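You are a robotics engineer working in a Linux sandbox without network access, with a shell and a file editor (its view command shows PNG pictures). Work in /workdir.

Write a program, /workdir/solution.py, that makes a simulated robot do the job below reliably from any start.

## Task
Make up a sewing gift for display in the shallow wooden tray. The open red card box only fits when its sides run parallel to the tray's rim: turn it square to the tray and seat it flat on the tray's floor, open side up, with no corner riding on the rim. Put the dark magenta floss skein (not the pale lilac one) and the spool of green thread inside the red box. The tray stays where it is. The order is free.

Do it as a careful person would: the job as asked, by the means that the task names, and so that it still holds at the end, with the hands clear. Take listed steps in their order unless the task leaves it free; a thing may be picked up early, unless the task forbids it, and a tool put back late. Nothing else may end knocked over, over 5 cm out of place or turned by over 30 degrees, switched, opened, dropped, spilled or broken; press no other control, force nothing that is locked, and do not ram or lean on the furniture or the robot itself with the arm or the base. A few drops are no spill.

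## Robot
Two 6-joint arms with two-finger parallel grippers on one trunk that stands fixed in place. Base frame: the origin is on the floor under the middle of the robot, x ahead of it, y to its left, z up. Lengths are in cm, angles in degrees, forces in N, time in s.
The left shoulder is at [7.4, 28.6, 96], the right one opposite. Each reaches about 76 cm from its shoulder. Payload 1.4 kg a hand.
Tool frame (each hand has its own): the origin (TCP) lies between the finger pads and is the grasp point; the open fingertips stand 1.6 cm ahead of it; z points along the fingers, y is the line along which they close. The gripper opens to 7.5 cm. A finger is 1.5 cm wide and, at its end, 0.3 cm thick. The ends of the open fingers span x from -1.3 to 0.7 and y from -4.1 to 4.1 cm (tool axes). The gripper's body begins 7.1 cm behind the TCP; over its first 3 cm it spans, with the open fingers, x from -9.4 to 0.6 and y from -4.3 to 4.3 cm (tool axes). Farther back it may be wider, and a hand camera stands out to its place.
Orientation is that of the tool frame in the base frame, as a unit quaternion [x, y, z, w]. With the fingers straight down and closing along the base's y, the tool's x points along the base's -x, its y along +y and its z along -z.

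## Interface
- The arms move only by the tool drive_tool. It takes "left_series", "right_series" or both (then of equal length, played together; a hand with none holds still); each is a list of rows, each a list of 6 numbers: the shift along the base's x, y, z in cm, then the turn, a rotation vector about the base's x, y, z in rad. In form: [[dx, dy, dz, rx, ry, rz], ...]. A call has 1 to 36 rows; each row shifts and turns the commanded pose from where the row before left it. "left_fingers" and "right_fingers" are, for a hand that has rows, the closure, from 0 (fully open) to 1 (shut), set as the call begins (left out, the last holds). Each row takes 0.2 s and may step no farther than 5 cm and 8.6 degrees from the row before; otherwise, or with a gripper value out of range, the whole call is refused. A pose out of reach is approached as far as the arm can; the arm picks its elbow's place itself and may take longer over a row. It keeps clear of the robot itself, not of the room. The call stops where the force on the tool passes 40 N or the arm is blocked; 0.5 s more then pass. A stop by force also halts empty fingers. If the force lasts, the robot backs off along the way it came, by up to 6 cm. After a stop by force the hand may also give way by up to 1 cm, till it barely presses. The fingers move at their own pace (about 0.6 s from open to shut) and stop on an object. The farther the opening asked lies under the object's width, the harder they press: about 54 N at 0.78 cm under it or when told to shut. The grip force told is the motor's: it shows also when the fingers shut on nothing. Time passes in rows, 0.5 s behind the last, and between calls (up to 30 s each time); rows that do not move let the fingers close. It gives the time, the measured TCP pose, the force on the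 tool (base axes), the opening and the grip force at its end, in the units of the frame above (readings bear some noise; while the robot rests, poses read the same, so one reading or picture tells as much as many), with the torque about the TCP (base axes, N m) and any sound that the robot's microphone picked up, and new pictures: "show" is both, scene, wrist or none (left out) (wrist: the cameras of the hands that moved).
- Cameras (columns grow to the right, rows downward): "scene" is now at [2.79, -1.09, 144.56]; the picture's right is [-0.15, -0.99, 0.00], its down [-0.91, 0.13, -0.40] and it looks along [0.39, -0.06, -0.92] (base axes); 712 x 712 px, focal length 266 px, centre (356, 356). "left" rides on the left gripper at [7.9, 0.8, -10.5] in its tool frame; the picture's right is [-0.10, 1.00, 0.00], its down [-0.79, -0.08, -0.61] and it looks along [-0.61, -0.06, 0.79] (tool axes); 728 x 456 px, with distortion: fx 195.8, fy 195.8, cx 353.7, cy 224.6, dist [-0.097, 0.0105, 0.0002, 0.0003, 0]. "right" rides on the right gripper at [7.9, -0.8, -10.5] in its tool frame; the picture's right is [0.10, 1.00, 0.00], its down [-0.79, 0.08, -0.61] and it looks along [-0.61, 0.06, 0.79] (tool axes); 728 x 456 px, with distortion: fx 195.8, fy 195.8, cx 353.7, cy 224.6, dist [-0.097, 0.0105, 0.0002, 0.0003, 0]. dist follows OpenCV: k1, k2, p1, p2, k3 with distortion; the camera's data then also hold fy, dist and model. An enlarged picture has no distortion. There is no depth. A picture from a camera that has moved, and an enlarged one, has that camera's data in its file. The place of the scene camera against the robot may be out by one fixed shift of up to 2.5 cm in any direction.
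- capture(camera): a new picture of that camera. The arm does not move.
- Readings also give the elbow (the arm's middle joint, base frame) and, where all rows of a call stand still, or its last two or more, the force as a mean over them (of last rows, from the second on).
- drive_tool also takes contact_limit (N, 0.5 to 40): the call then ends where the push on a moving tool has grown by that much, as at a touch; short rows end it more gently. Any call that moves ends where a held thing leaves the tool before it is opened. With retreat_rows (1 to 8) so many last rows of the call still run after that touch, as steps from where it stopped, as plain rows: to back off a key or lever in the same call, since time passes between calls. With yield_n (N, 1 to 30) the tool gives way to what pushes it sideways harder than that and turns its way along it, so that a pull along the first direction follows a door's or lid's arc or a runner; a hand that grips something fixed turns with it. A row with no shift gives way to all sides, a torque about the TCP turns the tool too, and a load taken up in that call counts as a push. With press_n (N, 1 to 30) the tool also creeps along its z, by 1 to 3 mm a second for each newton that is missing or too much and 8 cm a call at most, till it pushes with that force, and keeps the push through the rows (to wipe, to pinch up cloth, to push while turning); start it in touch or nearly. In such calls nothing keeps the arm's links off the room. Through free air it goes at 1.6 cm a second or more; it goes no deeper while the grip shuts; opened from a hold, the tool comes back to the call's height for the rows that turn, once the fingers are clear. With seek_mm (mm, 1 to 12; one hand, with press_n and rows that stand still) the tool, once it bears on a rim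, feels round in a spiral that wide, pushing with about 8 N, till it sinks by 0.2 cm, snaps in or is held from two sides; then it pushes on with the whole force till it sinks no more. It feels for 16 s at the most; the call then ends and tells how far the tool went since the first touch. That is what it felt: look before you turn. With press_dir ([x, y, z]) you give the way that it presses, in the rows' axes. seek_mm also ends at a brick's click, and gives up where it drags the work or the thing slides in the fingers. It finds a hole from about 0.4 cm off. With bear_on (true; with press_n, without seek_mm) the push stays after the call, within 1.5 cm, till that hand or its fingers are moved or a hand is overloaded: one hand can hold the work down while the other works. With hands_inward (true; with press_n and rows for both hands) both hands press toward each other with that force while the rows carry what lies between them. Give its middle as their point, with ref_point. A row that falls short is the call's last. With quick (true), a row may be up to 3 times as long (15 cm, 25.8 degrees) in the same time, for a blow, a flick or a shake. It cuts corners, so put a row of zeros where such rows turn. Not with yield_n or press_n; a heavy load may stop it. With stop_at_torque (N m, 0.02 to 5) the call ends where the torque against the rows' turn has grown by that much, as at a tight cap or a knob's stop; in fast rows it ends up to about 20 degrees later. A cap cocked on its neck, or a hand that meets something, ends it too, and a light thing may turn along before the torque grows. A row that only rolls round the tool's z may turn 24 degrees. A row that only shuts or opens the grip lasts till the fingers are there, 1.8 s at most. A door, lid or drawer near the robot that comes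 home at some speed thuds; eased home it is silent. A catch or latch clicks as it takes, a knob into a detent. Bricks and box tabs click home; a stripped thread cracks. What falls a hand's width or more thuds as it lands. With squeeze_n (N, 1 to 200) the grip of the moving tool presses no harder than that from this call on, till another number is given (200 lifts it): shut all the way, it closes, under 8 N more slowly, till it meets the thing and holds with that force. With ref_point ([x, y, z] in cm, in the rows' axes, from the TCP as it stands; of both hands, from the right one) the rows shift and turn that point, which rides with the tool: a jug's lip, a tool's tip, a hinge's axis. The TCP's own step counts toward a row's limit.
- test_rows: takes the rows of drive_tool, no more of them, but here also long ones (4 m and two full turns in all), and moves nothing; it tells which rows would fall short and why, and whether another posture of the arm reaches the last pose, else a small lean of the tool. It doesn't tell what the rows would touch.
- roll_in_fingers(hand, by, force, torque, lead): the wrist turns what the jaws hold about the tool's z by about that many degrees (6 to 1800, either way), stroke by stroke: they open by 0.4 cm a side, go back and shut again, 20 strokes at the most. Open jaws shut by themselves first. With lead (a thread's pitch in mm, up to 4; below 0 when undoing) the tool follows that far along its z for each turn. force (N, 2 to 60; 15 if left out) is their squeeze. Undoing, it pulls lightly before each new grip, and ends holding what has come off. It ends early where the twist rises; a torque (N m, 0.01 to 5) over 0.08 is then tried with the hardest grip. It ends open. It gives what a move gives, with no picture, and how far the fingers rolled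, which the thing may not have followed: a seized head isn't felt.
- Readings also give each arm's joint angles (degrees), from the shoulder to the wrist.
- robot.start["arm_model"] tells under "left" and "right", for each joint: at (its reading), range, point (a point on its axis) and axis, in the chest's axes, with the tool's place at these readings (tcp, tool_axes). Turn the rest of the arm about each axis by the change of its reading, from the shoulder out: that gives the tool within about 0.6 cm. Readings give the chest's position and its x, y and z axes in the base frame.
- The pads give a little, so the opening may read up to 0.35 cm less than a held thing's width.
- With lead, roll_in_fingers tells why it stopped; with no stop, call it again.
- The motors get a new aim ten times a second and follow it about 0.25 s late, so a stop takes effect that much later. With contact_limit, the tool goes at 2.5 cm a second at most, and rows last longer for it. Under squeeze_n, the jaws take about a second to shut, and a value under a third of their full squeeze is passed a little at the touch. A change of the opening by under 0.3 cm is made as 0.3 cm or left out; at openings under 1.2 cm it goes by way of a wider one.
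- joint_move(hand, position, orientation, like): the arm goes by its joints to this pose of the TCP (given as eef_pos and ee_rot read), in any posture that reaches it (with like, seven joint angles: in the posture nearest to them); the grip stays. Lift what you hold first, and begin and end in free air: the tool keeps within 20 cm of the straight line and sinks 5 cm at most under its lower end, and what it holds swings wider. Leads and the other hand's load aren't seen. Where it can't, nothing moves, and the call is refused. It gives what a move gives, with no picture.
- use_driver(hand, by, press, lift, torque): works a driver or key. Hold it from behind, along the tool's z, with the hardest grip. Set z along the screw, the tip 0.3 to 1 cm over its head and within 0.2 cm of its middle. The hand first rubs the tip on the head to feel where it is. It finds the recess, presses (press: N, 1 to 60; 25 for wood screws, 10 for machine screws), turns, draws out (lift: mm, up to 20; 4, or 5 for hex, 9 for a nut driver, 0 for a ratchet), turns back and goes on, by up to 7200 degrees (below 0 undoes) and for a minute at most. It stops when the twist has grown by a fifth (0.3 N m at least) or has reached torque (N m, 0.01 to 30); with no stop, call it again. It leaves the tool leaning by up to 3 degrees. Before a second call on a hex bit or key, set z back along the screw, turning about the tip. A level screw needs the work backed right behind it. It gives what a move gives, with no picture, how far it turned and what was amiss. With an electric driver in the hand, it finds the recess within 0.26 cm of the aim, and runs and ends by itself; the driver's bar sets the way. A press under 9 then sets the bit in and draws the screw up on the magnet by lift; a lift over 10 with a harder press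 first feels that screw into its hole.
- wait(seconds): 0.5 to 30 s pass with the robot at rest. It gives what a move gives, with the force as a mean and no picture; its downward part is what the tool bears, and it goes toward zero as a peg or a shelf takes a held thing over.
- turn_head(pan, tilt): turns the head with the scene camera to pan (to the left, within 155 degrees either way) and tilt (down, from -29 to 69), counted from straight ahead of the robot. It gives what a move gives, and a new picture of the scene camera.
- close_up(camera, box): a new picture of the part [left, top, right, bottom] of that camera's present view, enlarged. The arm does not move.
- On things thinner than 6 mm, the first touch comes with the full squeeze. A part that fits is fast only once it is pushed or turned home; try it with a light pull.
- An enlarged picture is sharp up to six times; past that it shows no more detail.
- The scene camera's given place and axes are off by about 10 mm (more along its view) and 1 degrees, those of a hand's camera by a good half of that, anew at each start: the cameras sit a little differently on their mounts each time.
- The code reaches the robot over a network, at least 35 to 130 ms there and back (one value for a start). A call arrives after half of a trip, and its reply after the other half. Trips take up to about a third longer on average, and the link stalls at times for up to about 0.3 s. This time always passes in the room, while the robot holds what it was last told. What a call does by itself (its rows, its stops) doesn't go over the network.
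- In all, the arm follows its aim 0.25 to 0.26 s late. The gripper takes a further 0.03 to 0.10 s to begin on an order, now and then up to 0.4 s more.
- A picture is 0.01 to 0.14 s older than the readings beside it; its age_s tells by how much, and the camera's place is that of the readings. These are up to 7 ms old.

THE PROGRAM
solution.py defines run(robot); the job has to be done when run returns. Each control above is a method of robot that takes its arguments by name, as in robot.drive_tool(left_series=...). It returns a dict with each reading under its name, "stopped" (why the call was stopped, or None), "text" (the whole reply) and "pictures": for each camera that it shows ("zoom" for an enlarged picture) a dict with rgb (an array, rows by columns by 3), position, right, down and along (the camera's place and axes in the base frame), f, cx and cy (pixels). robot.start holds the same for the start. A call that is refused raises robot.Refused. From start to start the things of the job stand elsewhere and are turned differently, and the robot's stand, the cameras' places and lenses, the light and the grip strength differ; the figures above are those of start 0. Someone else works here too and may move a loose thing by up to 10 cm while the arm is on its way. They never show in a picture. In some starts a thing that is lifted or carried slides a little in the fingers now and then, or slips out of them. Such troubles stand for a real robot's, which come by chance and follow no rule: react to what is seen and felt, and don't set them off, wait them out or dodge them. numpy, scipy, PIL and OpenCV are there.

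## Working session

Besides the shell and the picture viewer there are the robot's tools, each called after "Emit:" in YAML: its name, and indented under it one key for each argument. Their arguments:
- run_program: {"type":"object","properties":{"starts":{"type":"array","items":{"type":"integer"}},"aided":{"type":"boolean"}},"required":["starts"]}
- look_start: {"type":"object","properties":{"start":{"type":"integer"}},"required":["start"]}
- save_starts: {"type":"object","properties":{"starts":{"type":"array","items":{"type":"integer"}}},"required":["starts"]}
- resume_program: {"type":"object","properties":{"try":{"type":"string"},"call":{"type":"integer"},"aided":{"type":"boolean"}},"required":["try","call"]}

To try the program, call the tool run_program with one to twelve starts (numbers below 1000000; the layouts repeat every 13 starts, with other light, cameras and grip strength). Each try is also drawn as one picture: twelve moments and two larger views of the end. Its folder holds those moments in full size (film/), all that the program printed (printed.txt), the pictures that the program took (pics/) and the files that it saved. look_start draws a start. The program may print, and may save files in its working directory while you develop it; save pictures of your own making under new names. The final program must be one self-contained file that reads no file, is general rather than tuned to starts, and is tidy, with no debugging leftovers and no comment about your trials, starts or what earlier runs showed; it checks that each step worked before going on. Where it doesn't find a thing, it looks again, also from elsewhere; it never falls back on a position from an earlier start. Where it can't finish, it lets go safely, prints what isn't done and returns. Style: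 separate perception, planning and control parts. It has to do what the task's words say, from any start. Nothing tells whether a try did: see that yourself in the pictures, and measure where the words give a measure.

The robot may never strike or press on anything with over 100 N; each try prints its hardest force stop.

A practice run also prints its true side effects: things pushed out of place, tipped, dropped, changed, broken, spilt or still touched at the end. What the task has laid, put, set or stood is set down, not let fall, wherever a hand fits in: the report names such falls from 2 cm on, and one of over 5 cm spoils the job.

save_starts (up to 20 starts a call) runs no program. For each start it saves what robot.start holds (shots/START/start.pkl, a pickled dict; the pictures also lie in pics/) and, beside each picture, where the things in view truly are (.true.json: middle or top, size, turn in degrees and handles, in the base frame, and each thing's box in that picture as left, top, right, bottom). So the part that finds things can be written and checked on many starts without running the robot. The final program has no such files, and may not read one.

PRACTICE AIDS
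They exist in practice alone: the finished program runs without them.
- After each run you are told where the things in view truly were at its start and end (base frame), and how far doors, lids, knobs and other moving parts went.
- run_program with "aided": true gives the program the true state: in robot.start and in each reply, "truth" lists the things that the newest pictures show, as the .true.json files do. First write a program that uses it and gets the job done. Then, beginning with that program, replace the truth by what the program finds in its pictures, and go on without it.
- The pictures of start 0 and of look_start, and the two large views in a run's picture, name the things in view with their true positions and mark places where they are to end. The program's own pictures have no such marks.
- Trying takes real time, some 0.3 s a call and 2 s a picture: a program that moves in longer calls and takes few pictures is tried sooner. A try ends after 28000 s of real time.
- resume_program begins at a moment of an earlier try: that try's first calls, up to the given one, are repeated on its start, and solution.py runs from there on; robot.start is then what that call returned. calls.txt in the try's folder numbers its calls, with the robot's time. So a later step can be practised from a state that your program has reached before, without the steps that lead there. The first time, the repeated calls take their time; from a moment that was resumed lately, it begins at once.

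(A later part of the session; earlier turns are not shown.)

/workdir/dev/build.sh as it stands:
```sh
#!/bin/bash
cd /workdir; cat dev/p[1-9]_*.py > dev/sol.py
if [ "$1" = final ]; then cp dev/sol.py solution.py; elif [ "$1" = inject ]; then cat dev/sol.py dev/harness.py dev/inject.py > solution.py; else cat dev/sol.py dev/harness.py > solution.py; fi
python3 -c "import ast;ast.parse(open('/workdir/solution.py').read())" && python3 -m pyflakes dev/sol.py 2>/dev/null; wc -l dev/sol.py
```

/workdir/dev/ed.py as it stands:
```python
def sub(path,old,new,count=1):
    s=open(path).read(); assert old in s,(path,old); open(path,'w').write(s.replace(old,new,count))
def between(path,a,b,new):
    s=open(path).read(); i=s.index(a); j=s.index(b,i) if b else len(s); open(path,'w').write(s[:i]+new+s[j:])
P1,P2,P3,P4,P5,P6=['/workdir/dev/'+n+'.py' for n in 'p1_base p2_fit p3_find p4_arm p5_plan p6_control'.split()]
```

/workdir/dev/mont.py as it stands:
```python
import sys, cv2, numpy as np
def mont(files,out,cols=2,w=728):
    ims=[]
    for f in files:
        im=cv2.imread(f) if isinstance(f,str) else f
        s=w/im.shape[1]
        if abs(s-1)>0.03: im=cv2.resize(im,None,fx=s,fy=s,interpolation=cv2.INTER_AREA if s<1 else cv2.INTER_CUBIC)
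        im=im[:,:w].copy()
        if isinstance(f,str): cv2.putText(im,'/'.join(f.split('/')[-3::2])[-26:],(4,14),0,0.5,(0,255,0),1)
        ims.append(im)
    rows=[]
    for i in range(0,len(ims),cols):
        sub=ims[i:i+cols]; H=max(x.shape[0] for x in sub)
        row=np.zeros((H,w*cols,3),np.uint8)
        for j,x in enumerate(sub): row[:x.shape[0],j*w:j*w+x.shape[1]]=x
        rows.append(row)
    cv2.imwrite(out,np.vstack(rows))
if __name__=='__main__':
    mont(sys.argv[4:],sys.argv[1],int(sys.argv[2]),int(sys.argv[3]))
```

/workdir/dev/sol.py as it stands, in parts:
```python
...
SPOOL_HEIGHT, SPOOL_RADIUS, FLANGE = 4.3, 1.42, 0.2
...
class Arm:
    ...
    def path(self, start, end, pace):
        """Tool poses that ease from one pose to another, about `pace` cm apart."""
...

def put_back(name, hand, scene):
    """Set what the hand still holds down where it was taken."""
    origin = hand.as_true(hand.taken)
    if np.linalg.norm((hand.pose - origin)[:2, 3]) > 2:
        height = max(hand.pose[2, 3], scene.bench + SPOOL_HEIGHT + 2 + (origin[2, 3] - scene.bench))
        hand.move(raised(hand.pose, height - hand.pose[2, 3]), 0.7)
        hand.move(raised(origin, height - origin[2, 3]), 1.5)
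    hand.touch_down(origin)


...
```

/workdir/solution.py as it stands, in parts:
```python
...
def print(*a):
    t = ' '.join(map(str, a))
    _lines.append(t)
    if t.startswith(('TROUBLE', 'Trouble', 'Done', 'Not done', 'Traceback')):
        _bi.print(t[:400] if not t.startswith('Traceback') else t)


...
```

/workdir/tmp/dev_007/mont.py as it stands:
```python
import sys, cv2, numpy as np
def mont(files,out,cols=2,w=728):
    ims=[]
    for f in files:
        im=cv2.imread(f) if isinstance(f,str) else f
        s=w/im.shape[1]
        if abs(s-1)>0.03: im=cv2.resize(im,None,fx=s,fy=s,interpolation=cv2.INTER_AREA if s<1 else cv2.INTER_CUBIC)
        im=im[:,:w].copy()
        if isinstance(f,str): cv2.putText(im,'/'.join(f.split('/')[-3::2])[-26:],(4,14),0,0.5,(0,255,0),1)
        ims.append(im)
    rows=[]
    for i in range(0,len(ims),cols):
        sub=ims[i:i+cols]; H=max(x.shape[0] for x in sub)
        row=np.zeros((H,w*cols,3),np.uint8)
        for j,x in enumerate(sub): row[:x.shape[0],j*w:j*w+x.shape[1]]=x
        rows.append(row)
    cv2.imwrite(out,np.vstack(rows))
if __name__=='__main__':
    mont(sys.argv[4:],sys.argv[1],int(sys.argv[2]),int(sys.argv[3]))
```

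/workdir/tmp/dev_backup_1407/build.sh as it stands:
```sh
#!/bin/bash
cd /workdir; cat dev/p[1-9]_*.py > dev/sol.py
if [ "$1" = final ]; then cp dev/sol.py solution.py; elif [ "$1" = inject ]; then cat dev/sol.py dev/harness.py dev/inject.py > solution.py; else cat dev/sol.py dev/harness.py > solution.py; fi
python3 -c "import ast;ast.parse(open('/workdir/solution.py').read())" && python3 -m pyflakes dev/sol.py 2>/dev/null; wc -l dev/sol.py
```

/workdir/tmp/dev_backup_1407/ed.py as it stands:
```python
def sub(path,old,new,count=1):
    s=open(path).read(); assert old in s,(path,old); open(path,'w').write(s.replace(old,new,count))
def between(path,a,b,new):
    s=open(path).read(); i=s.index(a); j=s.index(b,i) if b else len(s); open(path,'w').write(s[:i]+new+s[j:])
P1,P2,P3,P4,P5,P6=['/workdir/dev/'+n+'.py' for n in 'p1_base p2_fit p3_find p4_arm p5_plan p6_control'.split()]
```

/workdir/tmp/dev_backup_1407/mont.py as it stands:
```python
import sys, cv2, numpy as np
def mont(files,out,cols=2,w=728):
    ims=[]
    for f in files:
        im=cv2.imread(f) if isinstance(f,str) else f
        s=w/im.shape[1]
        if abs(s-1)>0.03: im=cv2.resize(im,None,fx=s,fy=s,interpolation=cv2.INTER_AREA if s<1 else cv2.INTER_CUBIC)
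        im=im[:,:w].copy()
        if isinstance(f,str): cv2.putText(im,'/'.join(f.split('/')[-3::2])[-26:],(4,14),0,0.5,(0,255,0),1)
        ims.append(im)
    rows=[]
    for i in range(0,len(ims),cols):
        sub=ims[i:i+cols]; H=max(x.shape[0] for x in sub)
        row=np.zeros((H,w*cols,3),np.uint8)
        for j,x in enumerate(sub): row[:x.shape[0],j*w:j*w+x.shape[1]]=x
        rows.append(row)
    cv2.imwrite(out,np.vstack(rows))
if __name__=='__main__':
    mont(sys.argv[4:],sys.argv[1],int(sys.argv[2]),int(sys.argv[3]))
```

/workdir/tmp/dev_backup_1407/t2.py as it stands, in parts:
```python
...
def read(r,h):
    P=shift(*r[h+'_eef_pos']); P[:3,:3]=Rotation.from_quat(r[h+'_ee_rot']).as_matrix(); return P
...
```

```bash
cd /workdir; PYTHONPATH=dev python3 - <<'EOF'
from ed import *
sub(P6, '''def put_back(name, hand, scene):''', '''def put_back(hand):''')
sub(P6, '''scene.bench + SPOOL_HEIGHT + 2 + (origin[2, 3] - scene.bench))''', '''origin[2, 3] + SPOOL_HEIGHT + 2)''')
sub(P6, '''put_back(name, hand, scene)''', '''put_back(hand)''')
EOF
dev/build.sh final
awk 'length>120{print FILENAME": "FNR}' solution.py
grep -n "open(\|pickle\|truth\|import os\|print(" solution.py
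python3 - <<'EOF'
import ast,re
src=open('/workdir/solution.py').read(); t=ast.parse(src)
names=[n.name for n in ast.walk(t) if isinstance(n,(ast.FunctionDef,ast.ClassDef))]
for n in t.body:
    if isinstance(n,ast.Assign):
        names+= [m.id for tg in n.targets for m in ast.walk(tg) if isinstance(m,ast.Name)]
    if isinstance(n,(ast.Import,ast.ImportFrom)): names+=[a.asname or a.name for a in n.names]
print('used once:',[n for n in names if len(re.findall(r'\b'+n+r'\b',src))<2])
for f in ast.walk(t):
    if isinstance(f,ast.FunctionDef):
        used={m.id for m in ast.walk(f) if isinstance(m,ast.Name)}
        un=[a.arg for a in f.args.args if a.arg not in used and a.arg!='self']
        if un: print(f.name,un)
EOF
cmp solution.py dev/sol.py && md5sum solution.py
```

```text
1696 dev/sol.py
1682:            print("Not done: the red box or the wooden tray was not found.")
1692:            print(f"Trouble with the {name}: {trouble}. Looking again.")
1694:        print(f"Not done: {TASKS[name]}" + ("." if name in scene.poses else "; it was not found."))
1696:        print("Done: the box is seated in the tray, with the skein and the spool in it.")
used once: ['__getitem__']
df67451b73614733cb7f571155289f7b  solution.py
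```

Emit:
run_program:
  starts: [200,201,202,203,204,205,206,207,208,209,210,211]

```text
start 200: the program ran to its end; ended at 248 s after 142 calls; force stops 0; side effects: none; picture: runs/023_start200/film.png
truly, at the start (base frame, cm): red gift box middle [47.0, -30.6, 77.7], turned 23.0 degrees; floss tray top [52.8, 4.2, 76.3], turned -92.0 degrees; magenta floss skein middle [54.0, 36.7, 76.7], turned 58.0 degrees; red gift box top [47.0, -30.6, 76.1], turned 23.0 degrees; thread spool middle [36.3, -17.2, 78.1], turned 79.0 degrees; floss tray middle [52.8, 4.2, 77.1], turned -92.0 degrees; order card middle [39.5, -77.5, 76.0], turned -93.0 degrees
truly, at the end (base frame, cm): red gift box middle [53.2, 4.5, 78.1], turned 87.0 degrees; floss tray top [52.8, 4.2, 76.3], turned -93.0 degrees; magenta floss skein middle [52.6, 3.8, 77.2], turned -10.0 degrees; red gift box top [53.2, 4.5, 76.5], turned 87.0 degrees; thread spool middle [55.7, 9.0, 78.7], turned 79.0 degrees; order card middle [39.5, -77.5, 76.0], turned -93.0 degrees
truly, parts that move: seed bead organiser lid turns from 0 (shut) to 180 (open) degrees: 180 at the start, 180 to 180 on the way, 180 at the end; lint roller drum turns from 0 (shut) to 360 (open) degrees: -0 at the start, -0 to -0 on the way, -0 at the end; cut bead organiser lid turns from 0 (shut) to 180 (open) degrees: 180 at the start, 180 to 180 on the way, 180 at the end; spray bottle trigger turns from 0 (shut) to 20 (open) degrees: -0 at the start, -0 to -0 on the way, -0 at the end; light box power button slides from 0 (shut) to 2 (open) mm: -0 at the start, -0 to -0 on the way, -0 at the end
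Done: the box is seated in the tray, with the skein and the spool in it.

start 201: the program ran to its end; ended at 239 s after 144 calls; force stops 0; side effects: none; picture: runs/023_start201/film.png
truly, at the start (base frame, cm): red gift box middle [50.6, -24.5, 77.7], turned -74.0 degrees; floss tray top [43.4, 10.5, 76.3], turned -35.0 degrees; magenta floss skein middle [55.5, 37.2, 76.7], turned -4.0 degrees; red gift box top [50.6, -24.5, 76.1], turned -74.0 degrees; thread spool middle [43.3, -5.5, 78.1], turned 4.0 degrees; floss tray middle [43.4, 10.5, 77.1], turned -35.0 degrees; order card middle [39.5, -77.5, 76.0], turned -93.0 degrees; brown gift box lid middle [52.5, -78.0, 79.0], turned -90.0 degrees
truly, at the end (base frame, cm): red gift box middle [43.8, 10.1, 78.1], turned -35.0 degrees; floss tray top [43.4, 10.5, 76.3], turned -35.0 degrees; magenta floss skein middle [44.5, 10.1, 77.2], turned -30.0 degrees; red gift box top [43.8, 10.1, 76.5], turned -35.0 degrees; thread spool middle [39.8, 10.3, 78.7], turned -1.0 degrees; order card middle [39.5, -77.5, 76.0], turned -93.0 degrees; floss tray middle [43.4, 10.5, 77.1], turned -35.0 degrees
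truly, parts that move: seed bead organiser lid turns from 0 (shut) to 180 (open) degrees: 180 at the start, 180 to 180 on the way, 180 at the end; lint roller drum turns from 0 (shut) to 360 (open) degrees: -0 at the start, -0 to -0 on the way, -0 at the end; cut bead organiser lid turns from 0 (shut) to 180 (open) degrees: 180 at the start, 180 to 180 on the way, 180 at the end; spray bottle trigger turns from 0 (shut) to 20 (open) degrees: -0 at the start, -0 to -0 on the way, -0 at the end; small hoop thumbscrew turns from 0 (shut) to 1440 (open) degrees: 0 at the start, 0 to 0 on the way, 0 at the end; light box power button slides from 0 (shut) to 2 (open) mm: -0 at the start, -0 to -0 on the way, -0 at the end
Done: the box is seated in the tray, with the skein and the spool in it.

start 202: the program ran to its end; ended at 227 s after 139 calls; force stops 0; side effects: none; picture: runs/023_start202/film.png
truly, at the start (base frame, cm): red gift box middle [44.9, -33.3, 77.7], turned -31.0 degrees; floss tray top [53.5, -1.0, 76.3], turned -90.0 degrees; magenta floss skein middle [49.7, 28.7, 76.7], turned 170.0 degrees; red gift box top [44.9, -33.3, 76.1], turned -31.0 degrees; thread spool middle [37.4, -7.2, 78.1], turned -128.0 degrees; floss tray middle [53.5, -1.0, 77.1], turned -90.0 degrees
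truly, at the end (base frame, cm): red gift box middle [53.6, -0.7, 78.1], turned -89.0 degrees; floss tray top [53.5, -1.0, 76.3], turned -90.0 degrees; magenta floss skein middle [53.9, -0.6, 77.2], turned 177.0 degrees; red gift box top [53.6, -0.7, 76.5], turned -89.0 degrees; thread spool middle [50.9, -4.5, 78.7], turned -127.0 degrees
truly, parts that move: seed bead organiser lid turns from 0 (shut) to 180 (open) degrees: 180 at the start, 180 to 180 on the way, 180 at the end; lint roller drum turns from 0 (shut) to 360 (open) degrees: -0 at the start, -0 to -0 on the way, -0 at the end; cut bead organiser lid turns from 0 (shut) to 180 (open) degrees: 180 at the start, 180 to 180 on the way, 180 at the end; light box power button slides from 0 (shut) to 2 (open) mm: -0 at the start, -0 to -0 on the way, -0 at the end
Done: the box is seated in the tray, with the skein and the spool in it.

start 203: the program ran to its end; ended at 228 s after 137 calls; force stops 0; side effects: none; picture: runs/023_start203/film.png
truly, at the start (base frame, cm): red gift box middle [45.9, -26.8, 77.7], turned -34.0 degrees; floss tray top [53.5, -1.0, 76.3], turned -90.0 degrees; magenta floss skein middle [49.4, 31.6, 76.7], turned -32.0 degrees; red gift box top [45.9, -26.8, 76.1], turned -34.0 degrees; thread spool middle [42.0, 3.2, 78.1], turned -137.0 degrees; floss tray middle [53.5, -1.0, 77.1], turned -90.0 degrees; order card middle [39.5, -82.5, 76.0], turned -93.0 degrees
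truly, at the end (base frame, cm): red gift box middle [53.5, -0.7, 78.1], turned -90.0 degrees; floss tray top [53.5, -1.0, 76.3], turned -90.0 degrees; magenta floss skein middle [54.2, -0.8, 77.2], turned -4.0 degrees; red gift box top [53.5, -0.7, 76.5], turned -90.0 degrees; thread spool middle [50.9, -4.5, 78.7], turned -138.0 degrees
truly, parts that move: seed bead organiser lid turns from 0 (shut) to 180 (open) degrees: 180 at the start, 180 to 180 on the way, 180 at the end; lint roller drum turns from 0 (shut) to 360 (open) degrees: -0 at the start, -0 to -0 on the way, -0 at the end; cut bead organiser lid turns from 0 (shut) to 180 (open) degrees: 180 at the start, 180 to 180 on the way, 180 at the end; spray bottle trigger turns from 0 (shut) to 20 (open) degrees: -0 at the start, -0 to -0 on the way, -0 at the end; light box power button slides from 0 (shut) to 2 (open) mm: -0 at the start, -0 to -0 on the way, -0 at the end
Done: the box is seated in the tray, with the skein and the spool in it.

start 204: the program ran to its end; ended at 291 s after 169 calls; force stops 0; side effects: none; picture: runs/023_start204/film.png
truly, at the start (base frame, cm): red gift box middle [53.5, -33.2, 77.7], turned -159.0 degrees; floss tray top [51.5, 3.3, 76.3], turned -150.0 degrees; magenta floss skein middle [65.7, 29.7, 76.7], turned 69.0 degrees; red gift box top [53.5, -33.2, 76.1], turned -159.0 degrees; thread spool middle [54.7, -14.0, 78.1], turned 36.0 degrees; floss tray middle [51.5, 3.3, 77.1], turned -150.0 degrees
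truly, at the end (base frame, cm): red gift box middle [52.7, 3.6, 78.1], turned -151.0 degrees; floss tray top [51.7, 3.1, 76.3], turned -150.0 degrees; magenta floss skein middle [53.1, 3.7, 77.2], turned 38.0 degrees; red gift box top [52.7, 3.6, 76.5], turned -151.0 degrees; thread spool middle [50.1, -0.6, 78.7], turned 38.0 degrees
truly, parts that move: cut bead organiser lid turns from 0 (shut) to 180 (open) degrees: 180 at the start, 180 to 180 on the way, 180 at the end; seed bead organiser lid turns from 0 (shut) to 180 (open) degrees: 180 at the start, 180 to 180 on the way, 180 at the end; light box power button slides from 0 (shut) to 2 (open) mm: -0 at the start, -0 to -0 on the way, -0 at the end; small hoop thumbscrew turns from 0 (shut) to 1440 (open) degrees: 0 at the start, 0 to 0 on the way, 0 at the end; lint roller drum turns from 0 (shut) to 360 (open) degrees: -0 at the start, -0 to -0 on the way, -0 at the end
Trouble with the box: the box does not show where it was. Looking again.
Done: the box is seated in the tray, with the skein and the spool in it.

start 205: the program ran to its end; ended at 226 s after 135 calls; force stops 0; side effects: none; picture: runs/023_start205/film.png
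truly, at the start (base frame, cm): red gift box middle [49.3, -22.2, 77.7], turned -113.0 degrees; floss tray top [53.5, 4.0, 76.3], turned -90.0 degrees; magenta floss skein middle [46.3, 27.4, 76.7], turned -136.0 degrees; red gift box top [49.3, -22.2, 76.1], turned -113.0 degrees; thread spool middle [36.9, -17.5, 78.1], turned -124.0 degrees; floss tray middle [53.5, 4.0, 77.1], turned -90.0 degrees
truly, at the end (base frame, cm): red gift box middle [53.8, 4.1, 78.1], turned -90.0 degrees; floss tray top [53.5, 4.0, 76.3], turned -90.0 degrees; magenta floss skein middle [53.9, 4.0, 77.2], turned 174.0 degrees; red gift box top [53.8, 4.1, 76.5], turned -90.0 degrees; thread spool middle [50.6, 0.6, 78.7], turned -158.0 degrees; order card middle [39.5, -77.5, 76.0], turned -93.0 degrees
truly, parts that move: seed bead organiser lid turns from 0 (shut) to 180 (open) degrees: 180 at the start, 180 to 180 on the way, 180 at the end; lint roller drum turns from 0 (shut) to 360 (open) degrees: -0 at the start, -0 to -0 on the way, -0 at the end; cut bead organiser lid turns from 0 (shut) to 180 (open) degrees: 180 at the start, 180 to 180 on the way, 180 at the end; light box power button slides from 0 (shut) to 2 (open) mm: -0 at the start, -0 to -0 on the way, -0 at the end; small hoop thumbscrew turns from 0 (shut) to 1440 (open) degrees: 0 at the start, 0 to 0 on the way, 0 at the end
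Done: the box is seated in the tray, with the skein and the spool in it.

start 206: the program ran to its end; ended at 252 s after 152 calls; force stops 0; side effects: none; picture: runs/023_start206/film.png
truly, at the start (base frame, cm): red gift box middle [51.4, -33.3, 77.7], turned -82.0 degrees; floss tray top [53.5, 4.0, 76.3], turned -90.0 degrees; magenta floss skein middle [46.1, 27.9, 76.7], turned -173.0 degrees; red gift box top [51.4, -33.3, 76.1], turned -82.0 degrees; thread spool middle [41.5, 9.2, 78.1], turned -92.0 degrees; floss tray middle [53.5, 4.0, 77.1], turned -90.0 degrees; order card middle [39.5, -77.5, 76.0], turned -93.0 degrees
truly, at the end (base frame, cm): red gift box middle [53.9, 4.1, 78.1], turned -90.0 degrees; magenta floss skein middle [54.2, 4.3, 77.2], turned 175.0 degrees; red gift box top [53.9, 4.1, 76.5], turned -90.0 degrees; thread spool middle [49.7, 4.5, 78.7], turned -91.0 degrees; order card middle [39.5, -77.5, 76.0], turned -93.0 degrees
truly, parts that move: seed bead organiser lid turns from 0 (shut) to 180 (open) degrees: 180 at the start, 180 to 180 on the way, 180 at the end; lint roller drum turns from 0 (shut) to 360 (open) degrees: -0 at the start, -0 to -0 on the way, -0 at the end; cut bead organiser lid turns from 0 (shut) to 180 (open) degrees: 180 at the start, 180 to 180 on the way, 180 at the end; spray bottle trigger turns from 0 (shut) to 20 (open) degrees: -0 at the start, -0 to -0 on the way, -0 at the end; light box power button slides from 0 (shut) to 2 (open) mm: -0 at the start, -0 to -0 on the way, -0 at the end; small hoop thumbscrew turns from 0 (shut) to 1440 (open) degrees: 0 at the start, 0 to 0 on the way, 0 at the end
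Trouble with the box: the box does not show where it was. Looking again.
Done: the box is seated in the tray, with the skein and the spool in it.

start 207: the program ran to its end; ended at 226 s after 139 calls; force stops 0; side effects: none; picture: runs/023_start207/film.png
truly, at the start (base frame, cm): red gift box middle [52.4, -26.6, 77.7], turned -106.0 degrees; floss tray top [53.1, -0.9, 76.3], turned 86.0 degrees; magenta floss skein middle [50.2, 28.3, 76.7], turned 130.0 degrees; red gift box top [52.4, -26.6, 76.1], turned -106.0 degrees; thread spool middle [40.5, -16.1, 78.1], turned 149.0 degrees; floss tray middle [53.1, -0.9, 77.1], turned 86.0 degrees; order card middle [39.5, -77.5, 76.0], turned -93.0 degrees; brown gift box lid middle [52.5, -78.0, 79.0], turned -90.0 degrees
truly, at the end (base frame, cm): red gift box middle [53.5, -0.8, 78.1], turned -93.0 degrees; floss tray top [53.2, -0.9, 76.3], turned 86.0 degrees; magenta floss skein middle [53.6, -0.8, 77.2], turned 171.0 degrees; red gift box top [53.5, -0.8, 76.5], turned -93.0 degrees; thread spool middle [49.3, -0.7, 78.7], turned 145.0 degrees; order card middle [39.5, -77.5, 76.0], turned -93.0 degrees
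truly, parts that move: seed bead organiser lid turns from 0 (shut) to 180 (open) degrees: 180 at the start, 180 to 180 on the way, 180 at the end; lint roller drum turns from 0 (shut) to 360 (open) degrees: -0 at the start, -0 to -0 on the way, -0 at the end; cut bead organiser lid turns from 0 (shut) to 180 (open) degrees: 180 at the start, 180 to 180 on the way, 180 at the end; spray bottle trigger turns from 0 (shut) to 20 (open) degrees: -0 at the start, -0 to -0 on the way, -0 at the end; light box power button slides from 0 (shut) to 2 (open) mm: -0 at the start, -0 to -0 on the way, -0 at the end
Done: the box is seated in the tray, with the skein and the spool in it.

start 208: the program ran to its end; ended at 221 s after 131 calls; force stops 0; side effects: none; picture: runs/023_start208/film.png
truly, at the start (base frame, cm): red gift box middle [45.9, -28.7, 77.7], turned -78.0 degrees; floss tray top [53.5, -1.0, 76.3], turned -90.0 degrees; magenta floss skein middle [48.7, 22.9, 76.7], turned 6.0 degrees; red gift box top [45.9, -28.7, 76.1], turned -78.0 degrees; thread spool middle [42.7, -16.0, 78.1], turned 58.0 degrees; floss tray middle [53.5, -1.0, 77.1], turned -90.0 degrees
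truly, at the end (base frame, cm): red gift box middle [53.4, -0.7, 78.1], turned -90.0 degrees; floss tray top [53.5, -1.0, 76.3], turned -90.0 degrees; magenta floss skein middle [53.9, -0.8, 77.2], turned -4.0 degrees; red gift box top [53.4, -0.7, 76.5], turned -90.0 degrees; thread spool middle [50.4, -4.2, 78.7], turned 59.0 degrees
truly, parts that move: seed bead organiser lid turns from 0 (shut) to 180 (open) degrees: 180 at the start, 180 to 180 on the way, 180 at the end; lint roller drum turns from 0 (shut) to 360 (open) degrees: -0 at the start, -0 to -0 on the way, -0 at the end; cut bead organiser lid turns from 0 (shut) to 180 (open) degrees: 180 at the start, 180 to 180 on the way, 180 at the end; spray bottle trigger turns from 0 (shut) to 20 (open) degrees: -0 at the start, -0 to -0 on the way, -0 at the end; light box power button slides from 0 (shut) to 2 (open) mm: -0 at the start, -0 to -0 on the way, -0 at the end; small hoop thumbscrew turns from 0 (shut) to 1440 (open) degrees: 0 at the start, 0 to 0 on the way, 0 at the end
Done: the box is seated in the tray, with the skein and the spool in it.

start 209: the program ran to its end; ended at 286 s after 172 calls; force stops 0; side effects: none; picture: runs/023_start209/film.png
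truly, at the start (base frame, cm): red gift box middle [44.7, -31.4, 77.7], turned 37.0 degrees; floss tray top [44.7, 11.1, 76.3], turned -110.0 degrees; magenta floss skein middle [45.4, 36.4, 76.7], turned 28.0 degrees; red gift box top [44.7, -31.4, 76.1], turned 37.0 degrees; thread spool middle [47.8, -17.9, 78.1], turned 27.0 degrees; floss tray middle [44.7, 11.1, 77.1], turned -110.0 degrees
truly, at the end (base frame, cm): red gift box middle [45.0, 11.2, 78.1], turned 69.0 degrees; floss tray top [44.6, 11.1, 76.3], turned -110.0 degrees; magenta floss skein middle [44.9, 10.6, 77.2], turned -25.0 degrees; red gift box top [45.0, 11.2, 76.5], turned 69.0 degrees; thread spool middle [41.7, 8.6, 78.7], turned 22.0 degrees; floss tray middle [44.6, 11.1, 77.1], turned -110.0 degrees; order card middle [39.5, -77.5, 76.0], turned -93.0 degrees
truly, parts that move: seed bead organiser lid turns from 0 (shut) to 180 (open) degrees: 180 at the start, 180 to 180 on the way, 180 at the end; lint roller drum turns from 0 (shut) to 360 (open) degrees: -0 at the start, -0 to -0 on the way, -0 at the end; cut bead organiser lid turns from 0 (shut) to 180 (open) degrees: 180 at the start, 180 to 180 on the way, 180 at the end; small hoop thumbscrew turns from 0 (shut) to 1440 (open) degrees: 0 at the start, 0 to 0 on the way, 0 at the end; light box power button slides from 0 (shut) to 2 (open) mm: -0 at the start, -0 to -0 on the way, -0 at the end
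Trouble with the skein: the skein does not show where it was. Looking again.
Done: the box is seated in the tray, with the skein and the spool in it.

start 210: the program ran to its end; ended at 229 s after 136 calls; force stops 0; side effects: none; picture: runs/023_start210/film.png
truly, at the start (base frame, cm): red gift box middle [42.1, -22.3, 77.7], turned 30.0 degrees; floss tray top [53.5, 4.0, 76.3], turned -90.0 degrees; magenta floss skein middle [44.7, 36.0, 76.7], turned 45.0 degrees; red gift box top [42.1, -22.3, 76.1], turned 30.0 degrees; thread spool middle [40.2, 5.3, 78.1], turned 19.0 degrees; floss tray middle [53.5, 4.0, 77.1], turned -90.0 degrees; order card middle [39.5, -77.5, 76.0], turned -93.0 degrees
truly, at the end (base frame, cm): red gift box middle [53.4, 4.2, 78.1], turned 90.0 degrees; floss tray top [53.4, 4.0, 76.3], turned -90.0 degrees; magenta floss skein middle [53.1, 3.8, 77.2], turned -7.0 degrees; red gift box top [53.4, 4.2, 76.5], turned 90.0 degrees; thread spool middle [50.2, 1.7, 78.7], turned 20.0 degrees; order card middle [39.5, -77.5, 76.0], turned -93.0 degrees
truly, parts that move: seed bead organiser lid turns from 0 (shut) to 180 (open) degrees: 180 at the start, 180 to 180 on the way, 180 at the end; lint roller drum turns from 0 (shut) to 360 (open) degrees: -0 at the start, -0 to -0 on the way, -0 at the end; cut bead organiser lid turns from 0 (shut) to 180 (open) degrees: 180 at the start, 180 to 180 on the way, 180 at the end; spray bottle trigger turns from 0 (shut) to 20 (open) degrees: -0 at the start, -0 to -0 on the way, -0 at the end; small hoop thumbscrew turns from 0 (shut) to 1440 (open) degrees: 0 at the start, 0 to 0 on the way, 0 at the end; light box power button slides from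 0 (shut) to 2 (open) mm: -0 at the start, -0 to -0 on the way, -0 at the end
Done: the box is seated in the tray, with the skein and the spool in it.

start 211: the program ran to its end; ended at 242 s after 147 calls; force stops 0; side effects: none; picture: runs/023_start211/film.png
truly, at the start (base frame, cm): red gift box middle [48.7, -31.4, 77.7], turned 99.0 degrees; floss tray top [58.5, -1.0, 76.3], turned -90.0 degrees; magenta floss skein middle [57.9, 26.4, 76.7], turned -160.0 degrees; red gift box top [48.7, -31.4, 76.1], turned 99.0 degrees; thread spool middle [50.7, -16.5, 78.1], turned 141.0 degrees; floss tray middle [58.5, -1.0, 77.1], turned -90.0 degrees; order card middle [44.5, -82.5, 76.0], turned -93.0 degrees
truly, at the end (base frame, cm): red gift box middle [58.8, -1.0, 78.1], turned 89.0 degrees; floss tray top [58.6, -1.0, 76.3], turned -90.0 degrees; magenta floss skein middle [59.0, -1.3, 77.2], turned 174.0 degrees; red gift box top [58.8, -1.0, 76.5], turned 89.0 degrees; thread spool middle [55.0, -4.4, 78.7], turned 141.0 degrees
truly, parts that move: cut bead organiser lid turns from 0 (shut) to 180 (open) degrees: 180 at the start, 180 to 180 on the way, 180 at the end; seed bead organiser lid turns from 0 (shut) to 180 (open) degrees: 180 at the start, 180 to 180 on the way, 180 at the end; light box power button slides from 0 (shut) to 2 (open) mm: -0 at the start, -0 to -0 on the way, -0 at the end; lint roller drum turns from 0 (shut) to 360 (open) degrees: -0 at the start, -0 to -0 on the way, -0 at the end
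Done: the box is seated in the tray, with the skein and the spool in it.
```

```bash
cd /workdir; cat dev/ends.py; python3 dev/ends.py 023; ls runs/023_start206 runs/023_start206/pics | head -120 | tr '\n' ' '
```

```text
# last head close-up of the tray from each run of a batch
import sys,glob,cv2,re; sys.path.insert(0,'/workdir/dev')
from mont import mont
ims=[]
for d in sorted(glob.glob('/workdir/runs/%s_*'%sys.argv[1])):
    z=sorted(glob.glob(d+'/pics/*zoom*.png'))
    im=cv2.imread(z[-2]); cv2.putText(im,d.split('_start')[-1],(8,50),0,1.8,(0,255,0),3); ims.append(im)
mont(ims,'/workdir/tmp/a.png',4,330)
runs/023_start206: calls.txt film film.png pics printed.txt solution.py  runs/023_start206/pics: 000_left.json 000_left.png 000_right.json 000_right.png 000_scene.json 000_scene.png 001_scene.json 001_scene.png 003_zoom.json 003_zoom.png 006_zoom.json 006_zoom.png 008_zoom.json 008_zoom.png 012_zoom.json 012_zoom.png 015_zoom.json 015_zoom.png 017_zoom.json 017_zoom.png 020_scene.json 020_scene.png 021_zoom.json 021_zoom.png 022_zoom.json 022_zoom.png 023_zoom.json 023_zoom.png 024_zoom.json 024_zoom.png 026_zoom.json 026_zoom.png 027_zoom.json 027_zoom.png 030_right.json 030_right.png 031_zoom.json 031_zoom.png 033_right.json 033_right.png 036_right.json 036_right.png 038_right.json 038_right.png 042_right.json 042_right.png 046_right.json 046_right.png 050_scene.json 050_scene.png 051_zoom.json 051_zoom.png 052_zoom.json 052_zoom.png 053_zoom.json 053_zoom.png 056_right.json 056_right.png 057_zoom.json 057_zoom.png 059_right.json 059_right.png 062_right.json 062_right.png 064_right.json 064_right.png 068_right.json 068_right.png 071_right.json 071_right.png 074_right.json 074_right.png 079_right.json 079_right.png 082_right.json 082_right.png 087_right.json 087_right.png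 090_right.json 090_right.png 094_right.json 094_right.png 097_right.json 097_right.png 101_right.json 101_right.png 106_right.json 106_right.png 111_scene.json 111_scene.png 112_zoom.json 112_zoom.png 113_zoom.json 113_zoom.png 115_left.json 115_left.png 116_zoom.json 116_zoom.png 119_left.json 119_left.png 121_left.json 121_left.png 123_left.json 123_left.png 132_left.json 132_left.png 134_left.json 134_left.png 136_left.json 136_left.png 147_scene.json 
```

View /workdir/tmp/a.png

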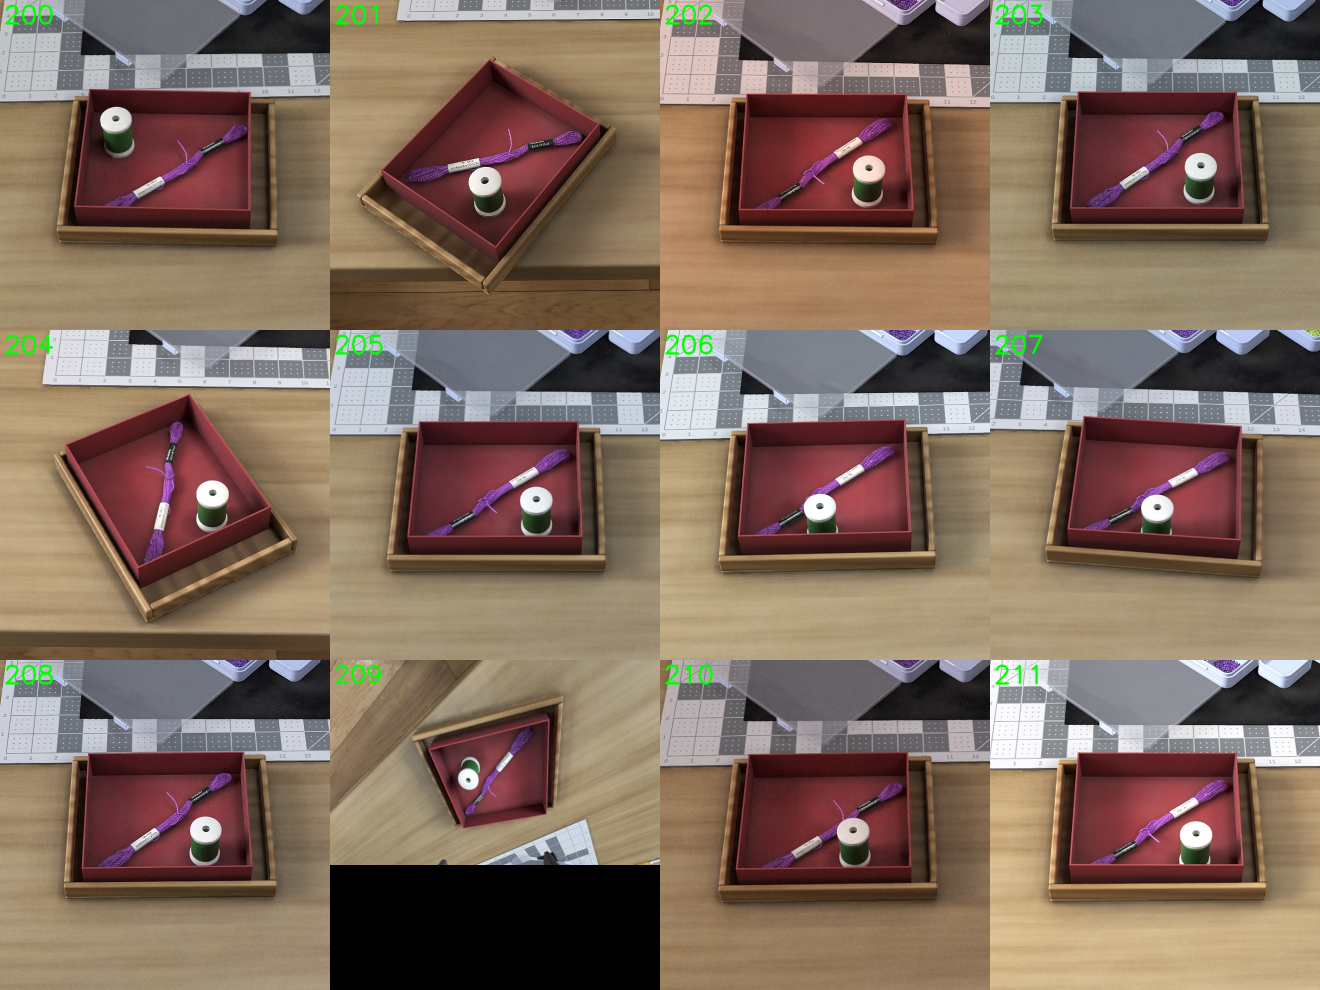

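```bash
cd /workdir; python3 - <<'EOF'
import sys,glob,cv2,re; sys.path.insert(0,'dev')
from mont import mont
ims=[]
for s,(a,b) in ((204,(1,2)),(206,(1,2)),(209,(2,3))):
    sc=[p for p in sorted(glob.glob('runs/023_start%d/pics/*_scene.png'%s))][1:]
    print(s,[p[-13:] for p in sc])
    for k in (a,b):
        im=cv2.imread(sc[k])[230:470,150:560]; im=cv2.resize(im,None,fx=1.6,fy=1.6); cv2.putText(im,'%d %s'%(s,sc[k][-13:-10]),(8,30),0,1,(0,255,0),2); ims.append(im)
mont(ims,'tmp/a.png',2,650)
EOF
```

```text
204 ['001_scene.png', '020_scene.png', '050_scene.png', '115_scene.png', '164_scene.png', '197_scene.png']
206 ['001_scene.png', '020_scene.png', '050_scene.png', '111_scene.png', '147_scene.png', '180_scene.png']
209 ['001_scene.png', '019_scene.png', '094_scene.png', '108_scene.png', '149_scene.png', '186_scene.png']
```

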